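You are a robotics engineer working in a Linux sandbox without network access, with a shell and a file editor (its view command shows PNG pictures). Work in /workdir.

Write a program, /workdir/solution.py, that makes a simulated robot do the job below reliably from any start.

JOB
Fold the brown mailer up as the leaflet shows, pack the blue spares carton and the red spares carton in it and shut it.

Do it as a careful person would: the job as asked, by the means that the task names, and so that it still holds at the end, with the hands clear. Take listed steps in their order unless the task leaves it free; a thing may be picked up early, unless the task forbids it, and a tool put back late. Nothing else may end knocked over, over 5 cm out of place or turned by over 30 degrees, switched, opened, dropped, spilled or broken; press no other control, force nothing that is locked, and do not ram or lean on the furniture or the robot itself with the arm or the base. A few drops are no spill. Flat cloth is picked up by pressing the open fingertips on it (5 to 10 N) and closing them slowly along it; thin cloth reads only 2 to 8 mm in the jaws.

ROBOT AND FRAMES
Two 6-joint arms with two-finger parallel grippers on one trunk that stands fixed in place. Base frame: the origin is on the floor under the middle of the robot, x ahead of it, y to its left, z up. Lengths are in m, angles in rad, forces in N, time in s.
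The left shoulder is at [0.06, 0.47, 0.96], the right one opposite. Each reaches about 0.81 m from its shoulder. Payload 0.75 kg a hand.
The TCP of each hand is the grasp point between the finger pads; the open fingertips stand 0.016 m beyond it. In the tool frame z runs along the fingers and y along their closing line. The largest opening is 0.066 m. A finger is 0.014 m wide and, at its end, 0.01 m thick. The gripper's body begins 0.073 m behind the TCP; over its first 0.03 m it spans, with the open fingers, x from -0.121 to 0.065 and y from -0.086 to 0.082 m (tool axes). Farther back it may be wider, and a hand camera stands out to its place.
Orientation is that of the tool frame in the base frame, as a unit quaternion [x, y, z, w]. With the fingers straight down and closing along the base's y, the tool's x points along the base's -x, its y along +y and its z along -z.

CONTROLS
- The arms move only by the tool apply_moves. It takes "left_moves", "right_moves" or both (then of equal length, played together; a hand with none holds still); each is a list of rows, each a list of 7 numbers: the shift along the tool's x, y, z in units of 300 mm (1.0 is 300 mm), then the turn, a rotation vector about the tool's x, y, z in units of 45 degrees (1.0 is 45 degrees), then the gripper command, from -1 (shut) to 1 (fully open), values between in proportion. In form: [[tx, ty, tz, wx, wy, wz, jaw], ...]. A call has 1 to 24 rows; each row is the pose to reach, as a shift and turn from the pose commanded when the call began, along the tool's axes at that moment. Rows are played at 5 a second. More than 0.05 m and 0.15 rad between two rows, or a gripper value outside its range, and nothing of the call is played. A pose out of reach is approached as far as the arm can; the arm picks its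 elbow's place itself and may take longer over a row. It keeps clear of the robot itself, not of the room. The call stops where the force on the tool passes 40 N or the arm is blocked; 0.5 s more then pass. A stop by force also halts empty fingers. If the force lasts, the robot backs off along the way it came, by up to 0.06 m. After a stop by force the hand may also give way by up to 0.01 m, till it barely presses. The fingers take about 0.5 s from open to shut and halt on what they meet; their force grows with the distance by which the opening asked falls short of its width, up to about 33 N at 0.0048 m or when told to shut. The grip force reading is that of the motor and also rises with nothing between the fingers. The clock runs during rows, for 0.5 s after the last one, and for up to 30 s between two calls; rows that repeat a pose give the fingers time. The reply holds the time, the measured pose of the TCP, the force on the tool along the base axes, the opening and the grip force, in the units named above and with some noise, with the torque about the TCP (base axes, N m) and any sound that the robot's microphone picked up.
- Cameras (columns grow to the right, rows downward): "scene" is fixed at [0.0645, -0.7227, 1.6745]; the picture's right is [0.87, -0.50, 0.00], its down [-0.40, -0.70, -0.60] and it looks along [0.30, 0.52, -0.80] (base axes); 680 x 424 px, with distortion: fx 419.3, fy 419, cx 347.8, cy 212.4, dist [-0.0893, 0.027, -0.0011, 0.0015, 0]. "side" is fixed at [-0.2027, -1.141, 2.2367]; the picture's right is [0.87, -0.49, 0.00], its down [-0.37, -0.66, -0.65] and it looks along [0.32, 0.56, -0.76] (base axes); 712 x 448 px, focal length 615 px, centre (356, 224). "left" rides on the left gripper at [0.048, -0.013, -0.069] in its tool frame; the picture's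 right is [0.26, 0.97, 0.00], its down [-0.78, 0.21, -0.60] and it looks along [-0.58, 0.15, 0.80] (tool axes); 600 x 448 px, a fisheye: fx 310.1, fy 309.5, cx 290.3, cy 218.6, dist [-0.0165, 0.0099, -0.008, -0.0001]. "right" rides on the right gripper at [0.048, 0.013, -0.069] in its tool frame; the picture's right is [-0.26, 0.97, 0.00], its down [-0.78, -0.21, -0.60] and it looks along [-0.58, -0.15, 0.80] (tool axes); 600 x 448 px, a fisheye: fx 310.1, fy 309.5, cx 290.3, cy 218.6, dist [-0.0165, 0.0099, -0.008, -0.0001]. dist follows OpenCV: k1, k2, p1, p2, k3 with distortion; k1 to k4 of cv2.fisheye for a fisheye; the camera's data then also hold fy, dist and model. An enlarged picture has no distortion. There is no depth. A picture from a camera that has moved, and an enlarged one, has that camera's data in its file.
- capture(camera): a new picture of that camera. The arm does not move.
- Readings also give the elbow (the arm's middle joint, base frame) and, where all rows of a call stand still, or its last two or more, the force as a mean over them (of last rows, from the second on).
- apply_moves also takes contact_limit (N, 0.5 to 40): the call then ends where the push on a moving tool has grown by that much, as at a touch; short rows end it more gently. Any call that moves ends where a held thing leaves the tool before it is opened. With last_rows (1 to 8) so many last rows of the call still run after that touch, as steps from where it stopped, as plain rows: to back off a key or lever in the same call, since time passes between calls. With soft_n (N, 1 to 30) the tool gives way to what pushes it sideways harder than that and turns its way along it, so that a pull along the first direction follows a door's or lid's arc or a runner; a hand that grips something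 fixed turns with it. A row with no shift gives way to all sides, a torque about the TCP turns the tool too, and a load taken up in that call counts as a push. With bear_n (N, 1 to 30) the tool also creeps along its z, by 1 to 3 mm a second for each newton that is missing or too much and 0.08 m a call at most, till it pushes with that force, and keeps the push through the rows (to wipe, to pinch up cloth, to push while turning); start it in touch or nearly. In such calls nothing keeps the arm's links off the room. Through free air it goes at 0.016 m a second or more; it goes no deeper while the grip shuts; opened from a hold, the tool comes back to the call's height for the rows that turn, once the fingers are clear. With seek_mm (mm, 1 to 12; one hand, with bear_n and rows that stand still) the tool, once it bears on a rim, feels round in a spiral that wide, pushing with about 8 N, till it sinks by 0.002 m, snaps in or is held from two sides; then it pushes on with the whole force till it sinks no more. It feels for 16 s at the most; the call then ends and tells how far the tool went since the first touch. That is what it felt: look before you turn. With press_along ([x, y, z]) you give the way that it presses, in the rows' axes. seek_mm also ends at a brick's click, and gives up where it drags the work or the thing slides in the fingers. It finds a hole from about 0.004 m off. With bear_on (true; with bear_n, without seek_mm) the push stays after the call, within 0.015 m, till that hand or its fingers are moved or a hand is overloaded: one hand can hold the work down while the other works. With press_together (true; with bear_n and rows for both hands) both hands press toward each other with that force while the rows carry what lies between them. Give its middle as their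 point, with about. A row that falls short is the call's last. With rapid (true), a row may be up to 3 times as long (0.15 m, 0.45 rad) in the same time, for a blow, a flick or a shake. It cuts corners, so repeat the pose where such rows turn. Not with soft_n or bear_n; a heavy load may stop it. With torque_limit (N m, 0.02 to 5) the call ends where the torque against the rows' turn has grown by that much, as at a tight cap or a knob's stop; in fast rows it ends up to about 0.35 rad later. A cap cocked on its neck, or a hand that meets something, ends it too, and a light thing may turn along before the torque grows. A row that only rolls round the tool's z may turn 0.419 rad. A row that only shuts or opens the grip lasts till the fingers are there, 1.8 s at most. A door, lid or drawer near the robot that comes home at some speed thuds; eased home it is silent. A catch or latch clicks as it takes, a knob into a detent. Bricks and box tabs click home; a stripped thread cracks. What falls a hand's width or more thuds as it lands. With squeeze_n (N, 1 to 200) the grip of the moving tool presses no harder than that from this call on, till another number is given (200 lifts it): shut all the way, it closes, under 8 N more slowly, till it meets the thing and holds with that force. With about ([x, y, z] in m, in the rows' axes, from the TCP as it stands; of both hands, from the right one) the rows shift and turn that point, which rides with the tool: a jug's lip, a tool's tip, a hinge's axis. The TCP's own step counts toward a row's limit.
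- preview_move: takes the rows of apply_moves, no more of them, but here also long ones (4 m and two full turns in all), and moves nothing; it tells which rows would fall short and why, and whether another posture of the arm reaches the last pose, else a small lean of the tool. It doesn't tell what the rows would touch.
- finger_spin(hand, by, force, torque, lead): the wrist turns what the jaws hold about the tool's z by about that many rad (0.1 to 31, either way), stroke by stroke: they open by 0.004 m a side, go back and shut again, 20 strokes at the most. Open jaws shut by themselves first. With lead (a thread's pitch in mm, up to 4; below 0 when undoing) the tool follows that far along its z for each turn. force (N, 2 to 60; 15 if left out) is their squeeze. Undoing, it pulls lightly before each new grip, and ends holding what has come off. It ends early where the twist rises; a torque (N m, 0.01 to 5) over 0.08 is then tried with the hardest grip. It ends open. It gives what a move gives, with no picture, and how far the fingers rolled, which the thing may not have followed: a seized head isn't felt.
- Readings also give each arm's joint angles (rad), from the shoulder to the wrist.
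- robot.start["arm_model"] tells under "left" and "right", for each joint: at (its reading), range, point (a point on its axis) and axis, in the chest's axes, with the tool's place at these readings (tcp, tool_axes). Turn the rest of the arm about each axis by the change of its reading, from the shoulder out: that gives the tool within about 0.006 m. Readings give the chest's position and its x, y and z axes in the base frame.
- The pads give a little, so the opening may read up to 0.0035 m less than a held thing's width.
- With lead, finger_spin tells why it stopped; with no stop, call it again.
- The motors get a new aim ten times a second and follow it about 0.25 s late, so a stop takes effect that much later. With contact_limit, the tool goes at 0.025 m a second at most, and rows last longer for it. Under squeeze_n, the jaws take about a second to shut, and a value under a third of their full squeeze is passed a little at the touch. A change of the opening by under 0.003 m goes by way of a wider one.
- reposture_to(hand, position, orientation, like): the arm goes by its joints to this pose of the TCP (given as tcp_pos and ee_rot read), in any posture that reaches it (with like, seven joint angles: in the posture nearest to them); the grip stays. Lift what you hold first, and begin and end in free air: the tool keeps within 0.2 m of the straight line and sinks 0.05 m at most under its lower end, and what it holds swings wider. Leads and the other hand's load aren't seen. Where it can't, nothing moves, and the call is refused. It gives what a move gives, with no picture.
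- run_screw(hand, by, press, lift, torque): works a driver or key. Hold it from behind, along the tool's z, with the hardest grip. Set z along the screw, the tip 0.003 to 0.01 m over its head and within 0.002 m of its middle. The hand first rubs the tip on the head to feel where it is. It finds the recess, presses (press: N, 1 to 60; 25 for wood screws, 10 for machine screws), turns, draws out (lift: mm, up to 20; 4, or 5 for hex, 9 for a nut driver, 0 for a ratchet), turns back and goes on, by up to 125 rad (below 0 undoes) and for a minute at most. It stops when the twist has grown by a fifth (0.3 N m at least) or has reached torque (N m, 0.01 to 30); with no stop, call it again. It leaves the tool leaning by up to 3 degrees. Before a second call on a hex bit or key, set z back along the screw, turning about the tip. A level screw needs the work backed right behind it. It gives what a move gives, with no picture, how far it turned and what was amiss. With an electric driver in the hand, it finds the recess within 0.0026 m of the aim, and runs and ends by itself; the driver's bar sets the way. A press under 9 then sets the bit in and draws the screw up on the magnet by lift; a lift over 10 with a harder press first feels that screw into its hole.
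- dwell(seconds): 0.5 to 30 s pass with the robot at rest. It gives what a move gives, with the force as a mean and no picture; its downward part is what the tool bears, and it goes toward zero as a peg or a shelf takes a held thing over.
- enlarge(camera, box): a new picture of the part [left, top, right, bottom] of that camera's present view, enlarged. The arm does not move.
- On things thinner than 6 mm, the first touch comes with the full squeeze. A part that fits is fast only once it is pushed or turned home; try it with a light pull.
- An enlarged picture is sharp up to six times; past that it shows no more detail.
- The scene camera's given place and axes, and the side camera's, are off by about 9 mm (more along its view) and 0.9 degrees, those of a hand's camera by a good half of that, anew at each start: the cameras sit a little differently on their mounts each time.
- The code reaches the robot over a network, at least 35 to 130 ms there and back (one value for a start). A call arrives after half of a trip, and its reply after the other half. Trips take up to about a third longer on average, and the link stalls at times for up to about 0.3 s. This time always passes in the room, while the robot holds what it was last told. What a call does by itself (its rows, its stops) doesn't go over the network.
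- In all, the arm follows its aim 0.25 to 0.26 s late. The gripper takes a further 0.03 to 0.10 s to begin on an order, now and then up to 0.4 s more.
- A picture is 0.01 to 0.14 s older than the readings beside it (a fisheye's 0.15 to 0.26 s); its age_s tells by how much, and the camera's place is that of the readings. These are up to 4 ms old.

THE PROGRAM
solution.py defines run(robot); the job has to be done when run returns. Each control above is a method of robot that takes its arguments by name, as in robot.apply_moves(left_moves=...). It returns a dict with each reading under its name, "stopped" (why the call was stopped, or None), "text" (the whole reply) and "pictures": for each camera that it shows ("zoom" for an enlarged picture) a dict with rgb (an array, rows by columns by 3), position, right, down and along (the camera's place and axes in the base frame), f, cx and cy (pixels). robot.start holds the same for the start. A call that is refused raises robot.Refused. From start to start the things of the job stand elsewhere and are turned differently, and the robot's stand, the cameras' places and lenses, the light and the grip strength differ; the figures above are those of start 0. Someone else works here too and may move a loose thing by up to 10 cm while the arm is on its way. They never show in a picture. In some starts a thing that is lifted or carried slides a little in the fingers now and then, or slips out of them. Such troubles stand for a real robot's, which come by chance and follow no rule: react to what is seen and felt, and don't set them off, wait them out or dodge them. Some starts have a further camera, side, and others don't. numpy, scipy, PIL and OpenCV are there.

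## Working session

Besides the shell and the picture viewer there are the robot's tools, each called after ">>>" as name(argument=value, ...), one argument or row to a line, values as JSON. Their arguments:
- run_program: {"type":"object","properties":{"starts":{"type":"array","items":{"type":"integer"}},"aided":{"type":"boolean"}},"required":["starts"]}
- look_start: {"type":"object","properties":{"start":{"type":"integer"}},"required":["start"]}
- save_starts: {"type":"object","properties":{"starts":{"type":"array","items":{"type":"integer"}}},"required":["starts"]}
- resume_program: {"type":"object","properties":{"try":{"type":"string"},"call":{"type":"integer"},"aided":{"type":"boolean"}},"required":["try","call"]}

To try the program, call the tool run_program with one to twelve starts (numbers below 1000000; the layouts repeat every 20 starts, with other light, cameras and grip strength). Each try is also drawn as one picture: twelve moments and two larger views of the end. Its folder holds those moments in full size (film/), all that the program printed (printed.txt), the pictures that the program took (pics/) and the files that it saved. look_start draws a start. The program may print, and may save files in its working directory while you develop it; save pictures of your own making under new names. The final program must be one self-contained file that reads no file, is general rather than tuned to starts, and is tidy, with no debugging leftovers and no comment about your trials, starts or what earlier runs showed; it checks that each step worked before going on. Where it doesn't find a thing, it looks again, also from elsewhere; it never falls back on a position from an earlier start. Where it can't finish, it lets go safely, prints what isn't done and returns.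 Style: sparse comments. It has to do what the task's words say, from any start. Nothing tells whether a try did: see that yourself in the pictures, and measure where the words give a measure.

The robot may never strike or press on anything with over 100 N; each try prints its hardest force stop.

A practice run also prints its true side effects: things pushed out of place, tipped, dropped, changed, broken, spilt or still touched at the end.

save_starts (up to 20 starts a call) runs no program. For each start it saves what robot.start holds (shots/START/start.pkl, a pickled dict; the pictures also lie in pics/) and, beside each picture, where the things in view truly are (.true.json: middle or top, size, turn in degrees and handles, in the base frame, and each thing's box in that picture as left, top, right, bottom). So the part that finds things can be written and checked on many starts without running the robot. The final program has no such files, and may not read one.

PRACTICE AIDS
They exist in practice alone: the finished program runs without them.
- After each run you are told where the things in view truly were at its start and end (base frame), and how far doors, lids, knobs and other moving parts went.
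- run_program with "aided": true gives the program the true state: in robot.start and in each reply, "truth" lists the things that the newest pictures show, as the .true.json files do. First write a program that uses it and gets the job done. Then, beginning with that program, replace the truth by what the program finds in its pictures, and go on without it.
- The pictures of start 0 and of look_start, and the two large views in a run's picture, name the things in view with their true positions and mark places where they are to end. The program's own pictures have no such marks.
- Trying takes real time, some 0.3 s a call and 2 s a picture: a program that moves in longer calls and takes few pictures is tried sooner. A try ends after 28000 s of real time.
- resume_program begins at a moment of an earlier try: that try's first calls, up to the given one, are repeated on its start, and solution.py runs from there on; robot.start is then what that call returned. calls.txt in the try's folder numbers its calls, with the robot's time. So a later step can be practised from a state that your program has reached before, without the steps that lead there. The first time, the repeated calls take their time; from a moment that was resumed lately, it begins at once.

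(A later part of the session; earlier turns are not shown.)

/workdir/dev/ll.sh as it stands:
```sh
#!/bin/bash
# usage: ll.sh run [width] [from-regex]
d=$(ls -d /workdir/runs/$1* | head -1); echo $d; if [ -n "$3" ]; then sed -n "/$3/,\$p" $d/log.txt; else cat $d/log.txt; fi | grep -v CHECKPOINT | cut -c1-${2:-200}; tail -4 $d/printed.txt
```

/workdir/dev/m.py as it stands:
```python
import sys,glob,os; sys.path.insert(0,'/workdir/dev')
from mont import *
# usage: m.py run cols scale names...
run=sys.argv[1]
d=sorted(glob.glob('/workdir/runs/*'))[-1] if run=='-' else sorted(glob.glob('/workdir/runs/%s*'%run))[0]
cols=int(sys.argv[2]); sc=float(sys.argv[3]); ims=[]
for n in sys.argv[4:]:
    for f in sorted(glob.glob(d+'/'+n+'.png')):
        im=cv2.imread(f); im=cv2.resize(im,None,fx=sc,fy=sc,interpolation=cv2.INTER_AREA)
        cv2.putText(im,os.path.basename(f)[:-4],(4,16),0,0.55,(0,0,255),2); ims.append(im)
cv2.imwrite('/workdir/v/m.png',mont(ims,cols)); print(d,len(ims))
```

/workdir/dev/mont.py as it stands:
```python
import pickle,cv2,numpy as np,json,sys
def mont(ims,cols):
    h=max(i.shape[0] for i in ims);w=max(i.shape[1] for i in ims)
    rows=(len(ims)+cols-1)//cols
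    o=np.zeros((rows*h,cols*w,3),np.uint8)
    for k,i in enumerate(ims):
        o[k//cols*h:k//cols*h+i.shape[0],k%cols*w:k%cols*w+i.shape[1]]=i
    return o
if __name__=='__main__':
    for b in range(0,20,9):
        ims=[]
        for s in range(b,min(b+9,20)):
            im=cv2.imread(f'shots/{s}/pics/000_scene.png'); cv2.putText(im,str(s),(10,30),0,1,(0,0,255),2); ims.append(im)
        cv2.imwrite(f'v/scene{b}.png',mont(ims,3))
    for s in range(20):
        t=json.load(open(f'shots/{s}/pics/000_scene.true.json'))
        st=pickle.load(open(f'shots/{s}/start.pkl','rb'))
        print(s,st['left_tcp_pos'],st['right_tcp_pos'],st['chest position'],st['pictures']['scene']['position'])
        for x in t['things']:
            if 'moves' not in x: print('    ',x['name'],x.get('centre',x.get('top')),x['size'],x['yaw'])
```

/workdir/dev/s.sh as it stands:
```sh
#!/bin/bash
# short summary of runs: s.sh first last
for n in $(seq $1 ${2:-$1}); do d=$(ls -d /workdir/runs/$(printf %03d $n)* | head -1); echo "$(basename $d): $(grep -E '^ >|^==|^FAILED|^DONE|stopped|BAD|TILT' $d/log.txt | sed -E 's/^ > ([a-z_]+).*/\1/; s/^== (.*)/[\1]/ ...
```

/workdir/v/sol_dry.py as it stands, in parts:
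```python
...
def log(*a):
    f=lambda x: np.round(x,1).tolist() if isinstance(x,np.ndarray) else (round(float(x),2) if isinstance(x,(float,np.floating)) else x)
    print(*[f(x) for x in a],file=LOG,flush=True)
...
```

>>> run_program(
  starts=[0,6,8,3,14,11],
  aided=true,
)

```text
start 0: the program ran to its end; ended at 1062 s after 485 calls; force stops 0; side effects: none; picture: runs/063_start0/film.png
truly, at the start (base frame, m): brown mailer middle [0.394, 0.149, 0.741], turned -70.0 degrees; blue spares carton middle [0.54, -0.163, 0.748], turned 89.0 degrees; brown mailer inside top [0.397, 0.15, 0.743], turned -70.0 degrees; red spares carton middle [0.564, -0.001, 0.748], turned 158.0 degrees; brown mailer left outer wall middle [0.352, 0.264, 0.741], turned to -0.0 degrees (shut 90.0, open 0.0); brown mailer left back ear middle [0.43, 0.282, 0.741], turned to 0.0 degrees (shut 90.0, open 0.0); brown mailer left wall top middle [0.341, 0.295, 0.741], turned to -0.0 degrees (shut 90.0, open 0.0); brown mailer back wall middle [0.469, 0.176, 0.741], turned to -0.0 degrees (shut 90.0, open 0.0); brown mailer left inner wall middle [0.33, 0.324, 0.741], turned to -0.0 degrees (shut 90.0, open 0.0); brown mailer left front ear middle [0.281, 0.228, 0.741], turned to -0.0 degrees (shut 90.0, open 0.0); brown mailer front wall middle [0.318, 0.122, 0.741], turned to 0.0 degrees (shut 90.0, open 0.0); brown mailer left lid wing middle [0.509, 0.3, 0.741], turned to 0.0 degrees (shut 90.0, open 0.0); brown mailer lid middle [0.544, 0.203, 0.741], turned to -0.0 degrees (shut 90.0, open 0.0); brown mailer right back ear middle [0.506, 0.07, 0.741], turned to 0.0 degrees (shut 90.0, open 0.0); brown mailer right outer wall middle [0.435, 0.034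, 0.741], turned to -0.0 degrees (shut 90.0, open 0.0); brown mailer right front ear middle [0.357, 0.016, 0.741], turned to -0.0 degrees (shut 90.0, open 0.0)
truly, at the end (base frame, m): brown mailer middle [0.358, 0.071, 0.741], turned -87.0 degrees; blue spares carton middle [0.351, 0.103, 0.751], turned 2.0 degrees; brown mailer inside top [0.362, 0.071, 0.743], turned -87.0 degrees; red spares carton middle [0.354, 0.036, 0.751], turned -176.0 degrees; brown mailer left wall top middle [0.353, 0.161, 0.8], turned to 80.6 degrees (shut 90.0, open 0.0); brown mailer right wall top middle [0.363, -0.019, 0.8], turned to 81.8 degrees (shut 90.0, open 0.0); brown mailer left outer wall middle [0.353, 0.164, 0.771], turned to 89.6 degrees (shut 90.0, open 0.0); brown mailer left front ear middle [0.321, 0.159, 0.772], turned to 89.5 degrees (shut 90.0, open 0.0); brown mailer left inner wall middle [0.354, 0.157, 0.772], turned to 98.6 degrees (shut 90.0, open 0.0); brown mailer right outer wall middle [0.363, -0.023, 0.771], turned to 89.6 degrees (shut 90.0, open 0.0); brown mailer left lid wing middle [0.355, 0.149, 0.776], turned to 100.4 degrees (shut 90.0, open 0.0); brown mailer right front ear middle [0.33, -0.021, 0.772], turned to 89.4 degrees (shut 90.0, open 0.0); brown mailer right inner wall middle [0.362, -0.016, 0.772], turned to 97.4 degrees (shut 90.0, open 0.0); brown mailer left back ear middle [0.382, 0.162, 0.769], turned to 89.5 degrees (shut 90.0, open 0.0); brown mailer right lid wing middle [0.363, -0.006, 0.777], turned to 103.3 degrees (shut 90.0, open 0.0); brown mailer right back ear middle [0.391, -0.018, 0.769], turned to 89.5 degrees (shut 90.0, open 0.0)
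truly, parts that move: brown mailer left outer wall turns from 90 (shut) to 0 (open) degrees: -0 at the start, -1.3 to 90.6 on the way, 89.6 at the end; brown mailer left back ear turns from 90 (shut) to 0 (open) degrees: 0 at the start, -21.9 to 158.3 on the way, 89.5 at the end; brown mailer left wall top turns from 90 (shut) to 0 (open) degrees: -0 at the start, -0.5 to 90 on the way, 80.6 at the end; brown mailer back wall turns from 90 (shut) to 0 (open) degrees: -0 at the start, -0 to 145.9 on the way, 91.3 at the end; brown mailer left inner wall turns from 90 (shut) to 0 (open) degrees: -0 at the start, -1.3 to 105.4 on the way, 98.6 at the end; brown mailer left front ear turns from 90 (shut) to 0 (open) degrees: -0 at the start, -33.4 to 168 on the way, 89.5 at the end; brown mailer front wall turns from 90 (shut) to 0 (open) degrees: 0 at the start, 0 to 148.2 on the way, 82.8 at the end; brown mailer left lid wing turns from 90 (shut) to 0 (open) degrees: 0 at the start, 0 to 172 on the way, 100.4 at the end

start 6: the program ran to its end; ended at 346 s after 158 calls; force stops 0; side effects: none; picture: runs/063_start6/film.png
truly, at the start (base frame, m): brown mailer middle [0.434, 0.153, 0.741], turned 55.0 degrees; blue spares carton middle [0.379, -0.137, 0.748], turned 68.0 degrees; brown mailer inside top [0.43, 0.156, 0.743], turned 55.0 degrees; red spares carton middle [0.558, -0.118, 0.748], turned -135.0 degrees; brown mailer right back ear middle [0.433, 0.291, 0.741], turned to 0.0 degrees (shut 90.0, open 0.0); wing jig middle [0.539, -0.67, 0.763], turned -90.0 degrees; brown mailer right lid wing middle [0.361, 0.329, 0.741], turned to 0.0 degrees (shut 90.0, open 0.0); brown mailer right outer wall middle [0.504, 0.254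, 0.741], turned to -0.0 degrees (shut 90.0, open 0.0); brown mailer back wall middle [0.367, 0.199, 0.741], turned to -0.0 degrees (shut 90.0, open 0.0); brown mailer right wall top middle [0.522, 0.28, 0.741], turned to -0.0 degrees (shut 90.0, open 0.0); brown mailer lid middle [0.303, 0.244, 0.741], turned to -0.0 degrees (shut 90.0, open 0.0); brown mailer right inner wall middle [0.54, 0.306, 0.741], turned to -0.0 degrees (shut 90.0, open 0.0); brown mailer right front ear middle [0.563, 0.2, 0.741], turned to -0.0 degrees (shut 90.0, open 0.0); brown mailer tuck flap middle [0.241, 0.287, 0.741], turned to -0.0 degrees (shut 90.0, open 0.0); brown mailer front wall middle [0.5, 0.108, 0.741], turned to 0.0 degrees (shut 90.0, open 0.0); folded orange t-shirt middle [0.385, 0.495, 0.771], turned -89.0 degrees
truly, at the end (base frame, m): brown mailer middle [0.398, 0.145, 0.742], turned -45.0 degrees; blue spares carton middle [0.628, -0.007, 0.748], turned 60.0 degrees; brown mailer inside top [0.401, 0.147, 0.743], turned -45.0 degrees; red spares carton middle [0.558, -0.118, 0.748], turned -135.0 degrees; brown mailer left back ear middle [0.372, 0.278, 0.753], turned to 0.1 degrees (shut 90.0, open 0.0); brown mailer left lid wing middle [0.43, 0.324, 0.785], turned to 0.4 degrees (shut 90.0, open 0.0); brown mailer left wall top middle [0.288, 0.253, 0.742], turned to -0.0 degrees (shut 90.0, open 0.0); brown mailer left inner wall middle [0.265, 0.275, 0.742], turned to 0.0 degrees (shut 90.0, open 0.0); brown mailer left outer wall middle [0.311, 0.231, 0.742], turned to 0.1 degrees (shut 90.0, open 0.0); brown mailer right front ear middle [0.422, 0.009, 0.742], turned to 0.3 degrees (shut 90.0, open 0.0); brown mailer right inner wall middle [0.531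, 0.014, 0.742], turned to 0.0 degrees (shut 90.0, open 0.0); brown mailer right wall top middle [0.508, 0.036, 0.742], turned to -0.1 degrees (shut 90.0, open 0.0); brown mailer left front ear middle [0.262, 0.167, 0.742], turned to 0.5 degrees (shut 90.0, open 0.0); brown mailer right outer wall middle [0.485, 0.058, 0.742], turned to 0.0 degrees (shut 90.0, open 0.0); brown mailer back wall middle [0.453, 0.2, 0.753], turned to 23.8 degrees (shut 90.0, open 0.0); brown mailer lid middle [0.503, 0.251, 0.785], turned to 0.3 degrees (shut 90.0, open 0.0)
truly, parts that move: brown mailer right back ear turns from 90 (shut) to 0 (open) degrees: 0 at the start, 0 to 0.1 on the way, 0.1 at the end; brown mailer right lid wing turns from 90 (shut) to 0 (open) degrees: 0 at the start, 0 to 0.5 on the way, 0.5 at the end; brown mailer right outer wall turns from 90 (shut) to 0 (open) degrees: -0 at the start, -0 to 0.1 on the way, 0 at the end; brown mailer back wall turns from 90 (shut) to 0 (open) degrees: -0 at the start, -0 to 62.3 on the way, 23.8 at the end; brown mailer right wall top turns from 90 (shut) to 0 (open) degrees: -0 at the start, -0.1 to -0 on the way, -0.1 at the end; brown mailer lid turns from 90 (shut) to 0 (open) degrees: -0 at the start, -0 to 13 on the way, 0.3 at the end; brown mailer right inner wall turns from 90 (shut) to 0 (open) degrees: -0 at the start, -0 to 0.1 on the way, 0 at the end; brown mailer right front ear turns from 90 (shut) to 0 (open) degrees: -0 at the start, -0 to 0.3 on the way, 0.3 at the end
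FAILED raise_front the mailer could not be moved

start 8: the program ran to its end; ended at 299 s after 138 calls; force stops 0; side effects: none; picture: runs/063_start8/film.png
truly, at the start (base frame, m): brown mailer middle [0.347, 0.131, 0.741], turned -118.0 degrees; blue spares carton middle [0.654, 0.114, 0.748], turned 162.0 degrees; brown mailer inside top [0.351, 0.129, 0.743], turned -118.0 degrees; red spares carton middle [0.64, -0.074, 0.748], turned 78.0 degrees; brown mailer left front ear middle [0.33, 0.268, 0.741], turned to -0.0 degrees (shut 90.0, open 0.0); brown mailer left outer wall middle [0.405, 0.239, 0.741], turned to -0.0 degrees (shut 90.0, open 0.0); brown mailer left wall top middle [0.42, 0.268, 0.741], turned to -0.0 degrees (shut 90.0, open 0.0); wing jig middle [0.539, -0.57, 0.763], turned -90.0 degrees; brown mailer front wall middle [0.276, 0.169, 0.741], turned to 0.0 degrees (shut 90.0, open 0.0); brown mailer left inner wall middle [0.435, 0.295, 0.741], turned to -0.0 degrees (shut 90.0, open 0.0); brown mailer left back ear middle [0.47, 0.193, 0.741], turned to 0.0 degrees (shut 90.0, open 0.0); brown mailer back wall middle [0.418, 0.093, 0.741], turned to -0.0 degrees (shut 90.0, open 0.0); brown mailer right front ear middle [0.224, 0.069, 0.741], turned to -0.0 degrees (shut 90.0, open 0.0); brown mailer left lid wing middle [0.537, 0.147, 0.741], turned to 0.0 degrees (shut 90.0, open 0.0); brown mailer right outer wall middle [0.289, 0.023, 0.741], turned to -0.0 degrees (shut 90.0, open 0.0); brown mailer lid middle [0.488, 0.056, 0.741], turned to -0.0 degrees (shut 90.0, open 0.0)
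truly, at the end (base frame, m): brown mailer middle [0.392, 0.131, 0.763], turned -69.0 degrees; blue spares carton middle [0.643, 0.032, 0.748], turned 155.0 degrees; brown mailer inside top [0.396, 0.132, 0.763], turned -69.0 degrees; red spares carton middle [0.64, -0.074, 0.748], turned 78.0 degrees; brown mailer right front ear middle [0.393, 0.012, 0.813], turned to -14.9 degrees (shut 90.0, open 0.0); brown mailer left front ear middle [0.312, 0.22, 0.813], turned to -14.9 degrees (shut 90.0, open 0.0); brown mailer left inner wall middle [0.324, 0.304, 0.764], turned to 0.1 degrees (shut 90.0, open 0.0); brown mailer right inner wall middle [0.459, -0.043, 0.764], turned to 0.1 degrees (shut 90.0, open 0.0); brown mailer right wall top middle [0.448, -0.014, 0.764], turned to -0.2 degrees (shut 90.0, open 0.0); brown mailer left wall top middle [0.336, 0.275, 0.764], turned to -0.1 degrees (shut 90.0, open 0.0); brown mailer right outer wall middle [0.436, 0.017, 0.763], turned to 0.2 degrees (shut 90.0, open 0.0); brown mailer left outer wall middle [0.347, 0.245, 0.763], turned to 0.2 degrees (shut 90.0, open 0.0); brown mailer front wall middle [0.358, 0.118, 0.811], turned to 87.6 degrees (shut 90.0, open 0.0); brown mailer right back ear middle [0.502, 0.053, 0.742], turned to 0.1 degrees (shut 90.0, open 0.0); brown mailer left back ear middle [0.42, 0.262, 0.742], turned to 0.0 degrees (shut 90.0, open 0.0); fifth rib middle [0.459, -0.273, 0.762], turned 0.0 degrees
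truly, parts that move: brown mailer left front ear turns from 90 (shut) to 0 (open) degrees: -0 at the start, -31.8 to -0 on the way, -14.9 at the end; brown mailer left outer wall turns from 90 (shut) to 0 (open) degrees: -0 at the start, -0 to 1 on the way, 0.2 at the end; brown mailer left wall top turns from 90 (shut) to 0 (open) degrees: -0 at the start, -0.1 to -0 on the way, -0.1 at the end; brown mailer front wall turns from 90 (shut) to 0 (open) degrees: 0 at the start, 0 to 147.9 on the way, 87.6 at the end; brown mailer left inner wall turns from 90 (shut) to 0 (open) degrees: -0 at the start, -0 to 0.1 on the way, 0.1 at the end; brown mailer left back ear turns from 90 (shut) to 0 (open) degrees: 0 at the start, 0 to 0 on the way, 0 at the end; brown mailer back wall turns from 90 (shut) to 0 (open) degrees: -0 at the start, -0 to 63.8 on the way, 24.2 at the end; brown mailer right front ear turns from 90 (shut) to 0 (open) degrees: -0 at the start, -31.8 to -0 on the way, -14.9 at the end
FAILED raise_back a pose is out of reach of the right arm

start 3: the program ran to its end; ended at 251 s after 120 calls; force stops 0; side effects: none; picture: runs/063_start3/film.png
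truly, at the start (base frame, m): brown mailer middle [0.448, 0.164, 0.741], turned -71.0 degrees; blue spares carton middle [0.406, -0.142, 0.748], turned -35.0 degrees; brown mailer inside top [0.452, 0.165, 0.743], turned -71.0 degrees; red spares carton middle [0.627, -0.076, 0.748], turned 154.0 degrees; wing jig middle [0.539, -0.67, 0.763], turned -90.0 degrees; brown mailer left front ear middle [0.336, 0.244, 0.741], turned to -0.0 degrees (shut 90.0, open 0.0); brown mailer front wall middle [0.372, 0.138, 0.741], turned to 0.0 degrees (shut 90.0, open 0.0); brown mailer left outer wall middle [0.407, 0.28, 0.741], turned to -0.0 degrees (shut 90.0, open 0.0); brown mailer left wall top middle [0.397, 0.31, 0.741], turned to -0.0 degrees (shut 90.0, open 0.0); brown mailer left inner wall middle [0.386, 0.34, 0.741], turned to -0.0 degrees (shut 90.0, open 0.0); brown mailer left back ear middle [0.485, 0.296, 0.741], turned to 0.0 degrees (shut 90.0, open 0.0); brown mailer back wall middle [0.524, 0.191, 0.741], turned to -0.0 degrees (shut 90.0, open 0.0); spruce spar middle [0.7, -0.67, 0.761], turned -90.0 degrees; brown mailer right front ear middle [0.41, 0.032, 0.741], turned to -0.0 degrees (shut 90.0, open 0.0); spruce spar middle [0.723, -0.67, 0.761], turned -90.0 degrees; brown mailer right outer wall middle [0.488, 0.048, 0.741], turned to -0.0 degrees (shut 90.0, open 0.0)
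truly, at the end (base frame, m): brown mailer middle [0.394, 0.125, 0.763], turned -68.0 degrees; blue spares carton middle [0.495, -0.15, 0.748], turned -42.0 degrees; brown mailer inside top [0.398, 0.127, 0.763], turned -68.0 degrees; red spares carton middle [0.627, -0.076, 0.748], turned 154.0 degrees; brown mailer right front ear middle [0.397, 0.006, 0.811], turned to -13.0 degrees (shut 90.0, open 0.0); brown mailer left front ear middle [0.314, 0.214, 0.811], turned to -13.0 degrees (shut 90.0, open 0.0); brown mailer left inner wall middle [0.325, 0.299, 0.763], turned to 0.0 degrees (shut 90.0, open 0.0); brown mailer right inner wall middle [0.463, -0.048, 0.763], turned to 0.1 degrees (shut 90.0, open 0.0); brown mailer right wall top middle [0.451, -0.018, 0.763], turned to -0.1 degrees (shut 90.0, open 0.0); brown mailer left wall top middle [0.337, 0.269, 0.763], turned to -0.0 degrees (shut 90.0, open 0.0); brown mailer right outer wall middle [0.439, 0.012, 0.763], turned to 0.2 degrees (shut 90.0, open 0.0); brown mailer left outer wall middle [0.349, 0.239, 0.763], turned to 0.2 degrees (shut 90.0, open 0.0); brown mailer front wall middle [0.36, 0.112, 0.811], turned to 87.1 degrees (shut 90.0, open 0.0); brown mailer right back ear middle [0.505, 0.049, 0.742], turned to 0.0 degrees (shut 90.0, open 0.0); brown mailer left back ear middle [0.422, 0.258, 0.742], turned to 0.0 degrees (shut 90.0, open 0.0); folded orange t-shirt middle [0.385, 0.495, 0.771], turned -89.0 degrees
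truly, parts that move: brown mailer left front ear turns from 90 (shut) to 0 (open) degrees: -0 at the start, -27.9 to -0 on the way, -13 at the end; brown mailer front wall turns from 90 (shut) to 0 (open) degrees: 0 at the start, 0 to 146.9 on the way, 87.1 at the end; brown mailer left outer wall turns from 90 (shut) to 0 (open) degrees: -0 at the start, -0 to 1 on the way, 0.2 at the end; brown mailer left wall top turns from 90 (shut) to 0 (open) degrees: -0 at the start, -0.1 to -0 on the way, -0 at the end; brown mailer left inner wall turns from 90 (shut) to 0 (open) degrees: -0 at the start, -0 to 0.1 on the way, 0 at the end; brown mailer left back ear turns from 90 (shut) to 0 (open) degrees: 0 at the start, 0 to 0 on the way, 0 at the end; brown mailer back wall turns from 90 (shut) to 0 (open) degrees: -0 at the start, -0 to 62 on the way, 23.7 at the end; brown mailer right front ear turns from 90 (shut) to 0 (open) degrees: -0 at the start, -27.9 to 0.1 on the way, -13 at the end
FAILED raise_back a pose is out of reach of the right arm

start 14: the program ran to its end; ended at 250 s after 113 calls; force stops 0; side effects: club pile was pushed out of place; picture: runs/063_start14/film.png
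truly, at the start (base frame, m): brown mailer middle [0.394, 0.075, 0.741], turned 57.0 degrees; blue spares carton middle [0.564, -0.021, 0.748], turned 117.0 degrees; brown mailer inside top [0.39, 0.077, 0.743], turned 57.0 degrees; red spares carton middle [0.545, -0.152, 0.748], turned 12.0 degrees; brown mailer back wall middle [0.326, 0.119, 0.741], turned to -0.0 degrees (shut 90.0, open 0.0); brown mailer right back ear middle [0.389, 0.212, 0.741], turned to 0.0 degrees (shut 90.0, open 0.0); brown mailer right outer wall middle [0.461, 0.177, 0.741], turned to -0.0 degrees (shut 90.0, open 0.0); brown mailer right wall top middle [0.478, 0.205, 0.741], turned to -0.0 degrees (shut 90.0, open 0.0); brown mailer front wall middle [0.461, 0.031, 0.741], turned to 0.0 degrees (shut 90.0, open 0.0); brown mailer right front ear middle [0.521, 0.126, 0.741], turned to -0.0 degrees (shut 90.0, open 0.0); brown mailer right lid wing middle [0.316, 0.248, 0.741], turned to 0.0 degrees (shut 90.0, open 0.0); brown mailer lid middle [0.26, 0.162, 0.741], turned to -0.0 degrees (shut 90.0, open 0.0); brown mailer right inner wall middle [0.495, 0.231, 0.741], turned to -0.0 degrees (shut 90.0, open 0.0); brown mailer left back ear middle [0.266, 0.024, 0.741], turned to 0.0 degrees (shut 90.0, open 0.0); brown mailer left outer wall middle [0.327, -0.028, 0.741], turned to -0.0 degrees (shut 90.0, open 0.0); brown mailer left front ear middle [0.399, -0.063, 0.741], turned to -0.0 degrees (shut 90.0, open 0.0)
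truly, at the end (base frame, m): brown mailer middle [0.397, 0.116, 0.742], turned -40.0 degrees; blue spares carton middle [0.619, -0.076, 0.748], turned 111.0 degrees; brown mailer inside top [0.399, 0.119, 0.743], turned -40.0 degrees; red spares carton middle [0.545, -0.152, 0.748], turned 12.0 degrees; brown mailer left back ear middle [0.361, 0.248, 0.742], turned to 0.1 degrees (shut 90.0, open 0.0); brown mailer left inner wall middle [0.253, 0.234, 0.742], turned to 0.0 degrees (shut 90.0, open 0.0); brown mailer right front ear middle [0.433, -0.017, 0.742], turned to 0.3 degrees (shut 90.0, open 0.0); brown mailer left wall top middle [0.278, 0.214, 0.742], turned to 0.0 degrees (shut 90.0, open 0.0); brown mailer left outer wall middle [0.302, 0.194, 0.742], turned to -0.0 degrees (shut 90.0, open 0.0); brown mailer left lid wing middle [0.419, 0.304, 0.742], turned to 0.2 degrees (shut 90.0, open 0.0); brown mailer right inner wall middle [0.54, -0.003, 0.742], turned to 0.0 degrees (shut 90.0, open 0.0); brown mailer right wall top middle [0.516, 0.017, 0.742], turned to 0.0 degrees (shut 90.0, open 0.0); brown mailer right outer wall middle [0.491, 0.037, 0.742], turned to -0.0 degrees (shut 90.0, open 0.0); brown mailer left front ear middle [0.26, 0.126, 0.742], turned to 0.1 degrees (shut 90.0, open 0.0); brown mailer front wall middle [0.346, 0.054, 0.742], turned to -0.3 degrees (shut 90.0, open 0.0); brown mailer back wall middle [0.448, 0.178, 0.742], turned to 0.1 degrees (shut 90.0, open 0.0)
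truly, parts that move: brown mailer back wall turns from 90 (shut) to 0 (open) degrees: -0 at the start, -0 to 0.1 on the way, 0.1 at the end; brown mailer right back ear turns from 90 (shut) to 0 (open) degrees: 0 at the start, 0 to 0.1 on the way, 0.1 at the end; brown mailer right outer wall turns from 90 (shut) to 0 (open) degrees: -0 at the start, -0 to -0 on the way, -0 at the end; brown mailer right wall top turns from 90 (shut) to 0 (open) degrees: -0 at the start, -0 to -0 on the way, 0 at the end; brown mailer front wall turns from 90 (shut) to 0 (open) degrees: 0 at the start, -0.3 to 0 on the way, -0.3 at the end; brown mailer right front ear turns from 90 (shut) to 0 (open) degrees: -0 at the start, -0 to 0.3 on the way, 0.3 at the end; brown mailer right lid wing turns from 90 (shut) to 0 (open) degrees: 0 at the start, 0 to 0.4 on the way, 0.4 at the end; brown mailer lid turns from 90 (shut) to 0 (open) degrees: -0 at the start, -0 to -0 on the way, 0 at the end
FAILED start_back the mailer could not be moved

start 11: the program ran to its end; ended at 78 s after 49 calls; force stops 0; side effects: mailer is still touched; picture: runs/063_start11/film.png
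truly, at the start (base frame, m): brown mailer middle [0.382, 0.07, 0.741], turned -108.0 degrees; blue spares carton middle [0.423, -0.163, 0.748], turned -91.0 degrees; brown mailer inside top [0.385, 0.069, 0.743], turned -108.0 degrees; red spares carton middle [0.667, -0.187, 0.748], turned 58.0 degrees; fifth rib middle [0.459, -0.373, 0.762], turned 0.0 degrees; third rib middle [0.491, -0.369, 0.762], turned 0.0 degrees; seventh rib middle [0.523, -0.377, 0.762], turned 0.0 degrees; first rib middle [0.555, -0.365, 0.762], turned 0.0 degrees; rib holder middle [0.555, -0.38, 0.749], turned 0.0 degrees; fourth rib middle [0.587, -0.371, 0.762], turned 0.0 degrees; sixth rib middle [0.619, -0.375, 0.762], turned 0.0 degrees; brown mailer front wall middle [0.305, 0.095, 0.741], turned to 0.0 degrees (shut 90.0, open 0.0); brown mailer left front ear middle [0.342, 0.202, 0.741], turned to -0.0 degrees (shut 90.0, open 0.0); second rib middle [0.651, -0.367, 0.762], turned 0.0 degrees; brown mailer right inner wall middle [0.323, -0.107, 0.741], turned to -0.0 degrees (shut 90.0, open 0.0); brown mailer right lid wing middle [0.501, -0.078, 0.741], turned to 0.0 degrees (shut 90.0, open 0.0)
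truly, at the end (base frame, m): brown mailer middle [0.366, 0.135, 0.741], turned -75.0 degrees; blue spares carton middle [0.482, -0.163, 0.748], turned -95.0 degrees; brown mailer inside top [0.37, 0.136, 0.743], turned -75.0 degrees; red spares carton middle [0.667, -0.187, 0.748], turned 58.0 degrees; brown mailer front wall middle [0.288, 0.114, 0.742], turned to 0.1 degrees (shut 90.0, open 0.0); brown mailer back wall middle [0.444, 0.156, 0.741], turned to 0.0 degrees (shut 90.0, open 0.0); brown mailer right outer wall middle [0.397, 0.017, 0.742], turned to 0.1 degrees (shut 90.0, open 0.0); brown mailer right front ear middle [0.318, 0.006, 0.742], turned to 0.0 degrees (shut 90.0, open 0.0); brown mailer left outer wall middle [0.334, 0.254, 0.741], turned to 0.0 degrees (shut 90.0, open 0.0); brown mailer right back ear middle [0.471, 0.047, 0.742], turned to 0.0 degrees (shut 90.0, open 0.0); brown mailer left front ear middle [0.26, 0.223, 0.742], turned to 0.0 degrees (shut 90.0, open 0.0); brown mailer right wall top middle [0.406, -0.014, 0.742], turned to -0.1 degrees (shut 90.0, open 0.0); brown mailer left back ear middle [0.413, 0.264, 0.742], turned to 0.0 degrees (shut 90.0, open 0.0); brown mailer left wall top middle [0.326, 0.285, 0.742], turned to -0.0 degrees (shut 90.0, open 0.0); brown mailer lid middle [0.52, 0.176, 0.742], turned to 0.0 degrees (shut 90.0, open 0.0); brown mailer right inner wall middle [0.414, -0.045, 0.742], turned to 0.1 degrees (shut 90.0, open 0.0)
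truly, parts that move: brown mailer front wall turns from 90 (shut) to 0 (open) degrees: 0 at the start, 0 to 0.1 on the way, 0.1 at the end; brown mailer left front ear turns from 90 (shut) to 0 (open) degrees: -0 at the start, -0 to -0 on the way, 0 at the end; brown mailer right inner wall turns from 90 (shut) to 0 (open) degrees: -0 at the start, -0 to 0.1 on the way, 0.1 at the end; brown mailer right lid wing turns from 90 (shut) to 0 (open) degrees: 0 at the start, 0 to 0 on the way, 0 at the end; brown mailer left wall top turns from 90 (shut) to 0 (open) degrees: -0 at the start, -0.1 to -0 on the way, -0 at the end; brown mailer left inner wall turns from 90 (shut) to 0 (open) degrees: -0 at the start, -0 to 0.1 on the way, 0 at the end; brown mailer left outer wall turns from 90 (shut) to 0 (open) degrees: -0 at the start, -0 to -0 on the way, 0 at the end; brown mailer right wall top turns from 90 (shut) to 0 (open) degrees: -0 at the start, -0.1 to -0 on the way, -0.1 at the end
FAILED start_back a pose is out of reach of the left arm
```

```bash
cd /workdir; dev/s.sh 63 68
```

```text
063_start0:  [get_ready] [start_back] drag lift_lid*2 [raise_front] drag lift_front fold_front [raise_back] TILT24 BAD:o022 fold_back [turn_in_ears] fold_ear*2 drag fold_ear*3 [square_ends] right_wall*2 [lock_right] drag lift_side roll_side pinch_side <245 stopped in row 3 (right hand): the held thing left the tool> TEXT 248 heard: click | stopped in row 11 (right hand): the held thing left the tool; the commanded pose is now the measured one [lock_left] lift_side roll_side pinch_side <280 stopped in row 4 (left hand): the held thing left the tool> <283 stopped in row 5 (left hand): the held thing left the tool> [pack] shift stow find_carton slide*4 stow find_carton stow find_carton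 stow [turn_in_wing] shift fold_wing BAD:o115 [shut] fold_wing tuck_in shut_lid DONE t 1061.5 calls 485
: 
: 
: 
: 
: ls: cannot access '/workdir/runs/064*': No such file or directory
basename: missing operand
Try 'basename --help' for more information.
grep: /log.txt: No such file or directory
ls: cannot access '/workdir/runs/065*': No such file or directory
basename: missing operand
Try 'basename --help' for more information.
grep: /log.txt: No such file or directory
ls: cannot access '/workdir/runs/066*': No such file or directory
basename: missing operand
Try 'basename --help' for more information.
grep: /log.txt: No such file or directory
ls: cannot access '/workdir/runs/067*': No such file or directory
basename: missing operand
Try 'basename --help' for more information.
grep: /log.txt: No such file or directory
ls: cannot access '/workdir/runs/068*': No such file or directory
basename: missing operand
Try 'basename --help' for more information.
grep: /log.txt: No such file or directory
```

```bash
cd /workdir; cat > dev/s.sh <<'E'
#!/bin/bash
for d in $(ls -d /workdir/runs/$1*); do echo "$(basename $d): $(grep -E '^ >|^==|^FAILED|^DONE|stopped|BAD|TILT[0-9][0-9]' $d/log.txt | grep -v 'held thing left' | sed -E 's/^ > ([a-z_]+).*/\1/; s/^== (.*)/[\1]/; s/.*TEXT ([0-9]+) (stopped[^(]*\([a-z ]*\): [a-z ]{0,30}).*/<\1 \2>/; s/^## (o[0-9]+).*BAD.*/BAD:\1/; s/^## (o[0-9]+).*(TILT[0-9]+).*/\2/' | uniq -c | awk '{c=$1; $1=""; printf "%s%s", $0, (c>1? "*" c : "")}')"; done
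E
dev/s.sh 063; for s in 6 14 11 8; do dev/ll.sh 063_start$s 170 | grep -v '^   c0\|   touch\|   TEXT' ; done
```

```text
063_start0:  [get_ready] [start_back] drag lift_lid*2 [raise_front] drag lift_front fold_front [raise_back] TILT24 BAD:o022 fold_back [turn_in_ears] fold_ear*2 drag fold_ear*3 [square_ends] right_wall*2 [lock_right] drag lift_side roll_side pinch_side [lock_left] lift_side roll_side pinch_side [pack] shift stow find_carton slide*4 stow find_carton stow find_carton stow [turn_in_wing] shift fold_wing BAD:o115 [shut] fold_wing tuck_in shut_lid DONE t 1061.5 calls 485
063_start11:  [get_ready] slide [start_back] drag lift_lid FAILED a pose is out of reach of the left arm t 78.0
063_start14:  [get_ready] slide [start_back] drag*7 FAILED the mailer could not be moved t 249.7
063_start3:  [get_ready] slide [start_back] drag lift_lid [raise_front] drag lift_front*2 fold_front [raise_back] BAD:o025 BAD:o026 BAD:o027 FAILED a pose is out of reach of the right arm t 251.2
063_start6:  [get_ready] [start_back] drag*4 lift_lid [raise_front] slide drag*6 FAILED the mailer could not be moved t 345.8
063_start8:  [get_ready] [start_back] drag*2 slide drag lift_lid*2 [raise_front] drag lift_front fold_front [raise_back] BAD:o031 BAD:o032 BAD:o033 FAILED a pose is out of reach of the right arm t 298.3
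/workdir/runs/063_start6
== get_ready
## o001 27 OK 0.88 at [431, 154, 145] moved [1, 0, 0]  err 3 -1 0 
== start_back
 > drag [425.4, 87.0, 1580.4]
## o006 38 OK 0.84 at [392, 125, 122] moved [-33, 38, 31]  err 2 -1 0 
 > drag [410.4, 89.9, 1175.4]
## o009 47 OK 0.87 at [418, 94, 75] moved [7, 4, 8]  err 2 -1 1 
 > drag [389.5, 111.4, 365.6]
## o012 56 OK 0.97 at [392, 106, 30] moved [3, -6, 9]  err 3 -1 0 
 > drag [355.0, 135.0, 349.1]
## o015 65 OK 0.98 at [360, 131, 20] moved [5, -4, 0]  err 3 -2 1 
## o016 68 OK 0.95 at [361, 131, 20] moved [1, 1, 0]  err 2 -1 1 
 > lift_lid
   w016 touch l [269.9, 40.8, -0.3] e [-0.0, 0.8, -0.8] w 0.0 g 26.4   | box err 2 -1 0.6 tilt 0
   w017 stroke l [123.9, 39.3, 196.0] e [0.9, 0.6, -0.7] w 0.0 g 25.5 B=62 Lid=13 T=5  | box err 2 -1 0.6 tilt 0
## o018 76 OK 0.96 at [361, 132, 20] moved [0, 0, 0]  err 2 -2 1 B=24
== raise_front
## o019 80 OK 0.96 at [361, 132, 20] moved [0, 0, 0]  err 3 -1 1 B=25
 > slide blue -1 0 [620.0, -12.2]
   w023 slid b[628 -7 748 60 t0] r[558 -118 748 -135 t0] r [199.5, -223.4, 23.5] e [2.2, 0.2, 0.4] w 0.1 g 25.3   | box err 37 13 24.6 tilt 0
## o025 92 OK 0.90 at [395, 146, 45] moved [34, 14, 24]  err 3 -1 0 B=23
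 > drag [389.3, 112.0, 349.1]
## o028 103 OK 0.91 at [395, 145, 45] moved [6, 33, 25]  err 3 -0 0 B=24 T=4
 > drag [389.3, 112.0, 349.1]
## o031 114 OK 0.90 at [395, 145, 45] moved [6, 33, 25]  err 3 -0 0 B=24 T=3
 > drag [389.3, 112.0, 349.1]
## o034 125 OK 0.90 at [395, 145, 45] moved [6, 33, 25]  err 3 -0 0 B=24 T=3
 > drag [389.3, 112.0, 349.1]
## o037 136 OK 0.90 at [395, 145, 45] moved [6, 33, 25]  err 3 -0 0 B=24 T=4
 > drag [389.3, 112.0, 349.1]
## o040 147 OK 0.91 at [395, 145, 45] moved [6, 33, 25]  err 3 -0 0 B=24 T=4
 > drag [389.3, 112.0, 349.1]
## o043 158 OK 0.90 at [396, 146, 45] moved [6, 34, 25]  err 2 -1 0 B=24 T=4
FAILED the mailer could not be moved t 345.8
FAILED raise_front the mailer could not be moved
/workdir/runs/063_start14
== get_ready
## o001 27 OK 0.87 at [392, 70, 147] moved [1, -1, 0]  err 2 5 0 
 > slide blue -1 0 [610.0, -80.0]
   w005 slid b[619 -76 748 111 t0] r[545 -152 748 12 t0] r [-269.5, 2.7, 19.2] e [-3.5, 0.5, -2.2] w 0.1 g 26.0   | box err 2 5 0.4 tilt 0
## o007 38 OK 0.87 at [392, 70, 147] moved [0, 0, 0]  err 2 5 0 
== start_back
 > drag [426.5, 87.0, 1609.7]
## o010 49 OK 0.83 at [372, 108, 128] moved [-54, 21, 35]  err 2 4 0 
 > drag [414.0, 88.6, 1276.8]
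## o013 60 OK 0.80 at [364, 132, 110] moved [-50, 43, 37]  err 1 5 1 
 > drag [403.6, 93.6, 974.0]
## o016 71 OK 0.77 at [345, 158, 106] moved [-58, 64, 51]  err 2 5 1 
 > drag [401.6, 95.1, 907.5]
## o019 82 OK 0.81 at [341, 170, 103] moved [-60, 75, 51]  err 1 5 -0 
 > drag [399.9, 96.5, 848.2]
## o022 93 OK 0.83 at [345, 174, 97] moved [-55, 78, 49]  err 1 5 1 
 > drag [397.2, 99.1, 750.0]
## o025 104 OK 0.85 at [347, 178, 91] moved [-50, 79, 48]  err 2 4 0 
 > drag [394.5, 102.4, 637.2]
## o028 113 OK 0.94 at [395, 111, 50] moved [0, 8, 13]  err 2 5 0 
FAILED the mailer could not be moved t 249.7
FAILED start_back the mailer could not be moved
/workdir/runs/063_start11
== get_ready
## o001 27 OK 0.99 at [383, 67, 342] moved [1, 0, 0]  err -1 3 0 
 > slide blue -1 0 [480.0, -165.7]
   w005 slid b[482 -163 748 -95 t0] r[667 -187 748 58 t0] r [166.3, -192.1, 16.6] e [1.3, -1.9, -1.4] w 0.0 g 24.4   | box err -1 3 0.3 tilt 0
## o007 38 OK 0.99 at [383, 67, 342] moved [0, 0, 0]  err -1 3 0 
== start_back
 > drag [355.0, 135.0, 349.1]
## o010 46 OK 0.98 at [367, 132, 375] moved [12, -3, -5]  err -1 3 0 
## o011 49 OK 0.96 at [367, 133, 375] moved [1, 1, 0]  err -1 2 0 
 > lift_lid
FAILED a pose is out of reach of the left arm t 78.0
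FAILED start_back a pose is out of reach of the left arm
/workdir/runs/063_start8
== get_ready
## o001 27 OK 0.88 at [344, 131, 332] moved [0, 0, 0]  err 3 -0 0 
== start_back
 > drag [355.0, 135.0, 349.1]
## o006 37 OK 0.94 at [344, 132, 332] moved [-11, -3, -48]  err 3 -1 0 
 > drag [355.0, 135.0, 349.1]
## o009 48 OK 0.98 at [303, 121, 357] moved [-52, -14, -23]  err 3 -0 -0 
 > slide blue 1 0 [640.0, 30.0]
   w013 slid b[643 32 748 155 t0] r[640 -74 748 78 t0] l [340.1, -85.5, 22.4] e [-5.2, -8.3, -0.7] w 0.0 g 21.1   | box err 3 -0 -0.2 tilt 0
## o015 59 OK 0.92 at [303, 122, 357] moved [0, 1, 0]  err 3 -1 -0 
 > drag [355.0, 135.0, 349.1]
## o016 67 OK 0.98 at [351, 136, 377] moved [-4, 1, -3]  err 2 -1 -0 
## o017 70 OK 0.99 at [351, 136, 377] moved [0, -1, 0]  err 2 -1 -0 
 > lift_lid
   w017 touch l [270.2, 41.2, 0.6] e [0.2, 1.2, 0.1] w 0.3 g 22.0   | box err 2 -1 -0.4 tilt 0
   w018 stroke l [118.4, 36.1, 195.0] e [-4.6, -2.6, -1.7] w 0.3 g 22.2 B=13  | box err 2 -1 -0.4 tilt 0
## o019 78 OK 0.97 at [351, 136, 377] moved [0, 0, 0]  err 2 0 -0 B=12 Lid=3
 > lift_lid
   w019 touch l [264.5, 35.7, 34.9] e [-4.2, -4.3, -0.0] w 0.2 g 22.0 B=13  | box err 2 0 -0.4 tilt 0
   w020 stroke l [116.8, 37.4, 181.7] e [-0.7, -1.3, -0.6] w 0.2 g 21.5 B=64 Lid=13 T=3  | box err 2 0 -0.4 tilt 0
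## o021 86 OK 0.96 at [351, 136, 377] moved [0, 0, 0]  err 2 -0 -0 B=25 Lid=4
== raise_front
## o022 90 OK 0.98 at [351, 137, 377] moved [-1, 1, 0]  err 2 -1 1 B=27 Lid=3
 > drag [385.0, 125.0, 349.1]
## o025 99 OK 0.99 at [381, 131, 379] moved [-4, 6, -1]  err 2 -2 1 B=25
## o026 103 OK 0.97 at [380, 131, 380] moved [0, 0, 0]  err 3 -2 1 B=25
 > lift_front
   w026 touch r [-118.0, -44.0, 0.3] e [-0.1, -1.0, -0.2] w 0.0 g 21.9 B=24 Lid=2  | box err 3 -2 0.5 tilt 0
   w027 stroke r [-83.2, -46.5, 53.2] e [0.1, -3.5, -1.6] w 0.0 g 22.3 B=24 F=64 Lid=2  | box err 6 -2 1.5 tilt 0
## o028 113 OK 0.98 at [382, 130, 381] moved [2, -1, 1]  err 4 -1 0 B=25 F=26
 > fold_front 146 8
   w028 touch r [-67.6, -70.4, 12.6] e [2.3, -3.7, -1.0] w 66.1 g 0.5 B=24 F=30 Lid=2  | box err 4 -2 0.2 tilt 0
   w029 stroke r [-1.7, -69.6, 29.4] e [1.9, -9.0, -1.8] w 26.7 g 2.7 B=24 F=148 Lid=2 lFE=-32 rFE=-32  | box err 5 -1 0.2 tilt 0
## o030 125 OK 0.78 at [384, 130, 381] moved [1, 0, 0]  err 3 -1 -0 B=25 F=87 lFE=0(-14) rFE=0(-14)
== raise_back
## o031 130 BAD 0.35 at [384, 130, 381] moved [0, 0, 0]  err 8 1 -0 TILT25 B=25 F=87 lFE=-12 rFE=-12
## o032 134 BAD 0.44 at [384, 130, 381] moved [0, 0, 0]  err 8 1 -0 TILT25 B=25 F=87 lFE=-12 rFE=-12
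## o033 138 BAD 0.45 at [384, 130, 381] moved [0, 0, 0]  err 8 1 -0 TILT25 B=25 F=87 lFE=-12 rFE=-12
FAILED a pose is out of reach of the right arm t 298.3
FAILED raise_back a pose is out of reach of the right arm
```

```bash
cd /workdir; python3 dev/m.py 063_start14 4 0.6 'w0*'; cp v/m.png v/m14.png;  python3 dev/m.py 063_start6 4 0.6 w001 w006 w009 w015 w019 w023 w025 w028; grep -rh -A8 '"club pile"' shots/14 --include=*.true.json | head -12; cat dev/dry2.py | grep -n "def truth" 
```

```text
/workdir/runs/063_start14 10
/workdir/runs/063_start6 8
5:def truth(s):
```

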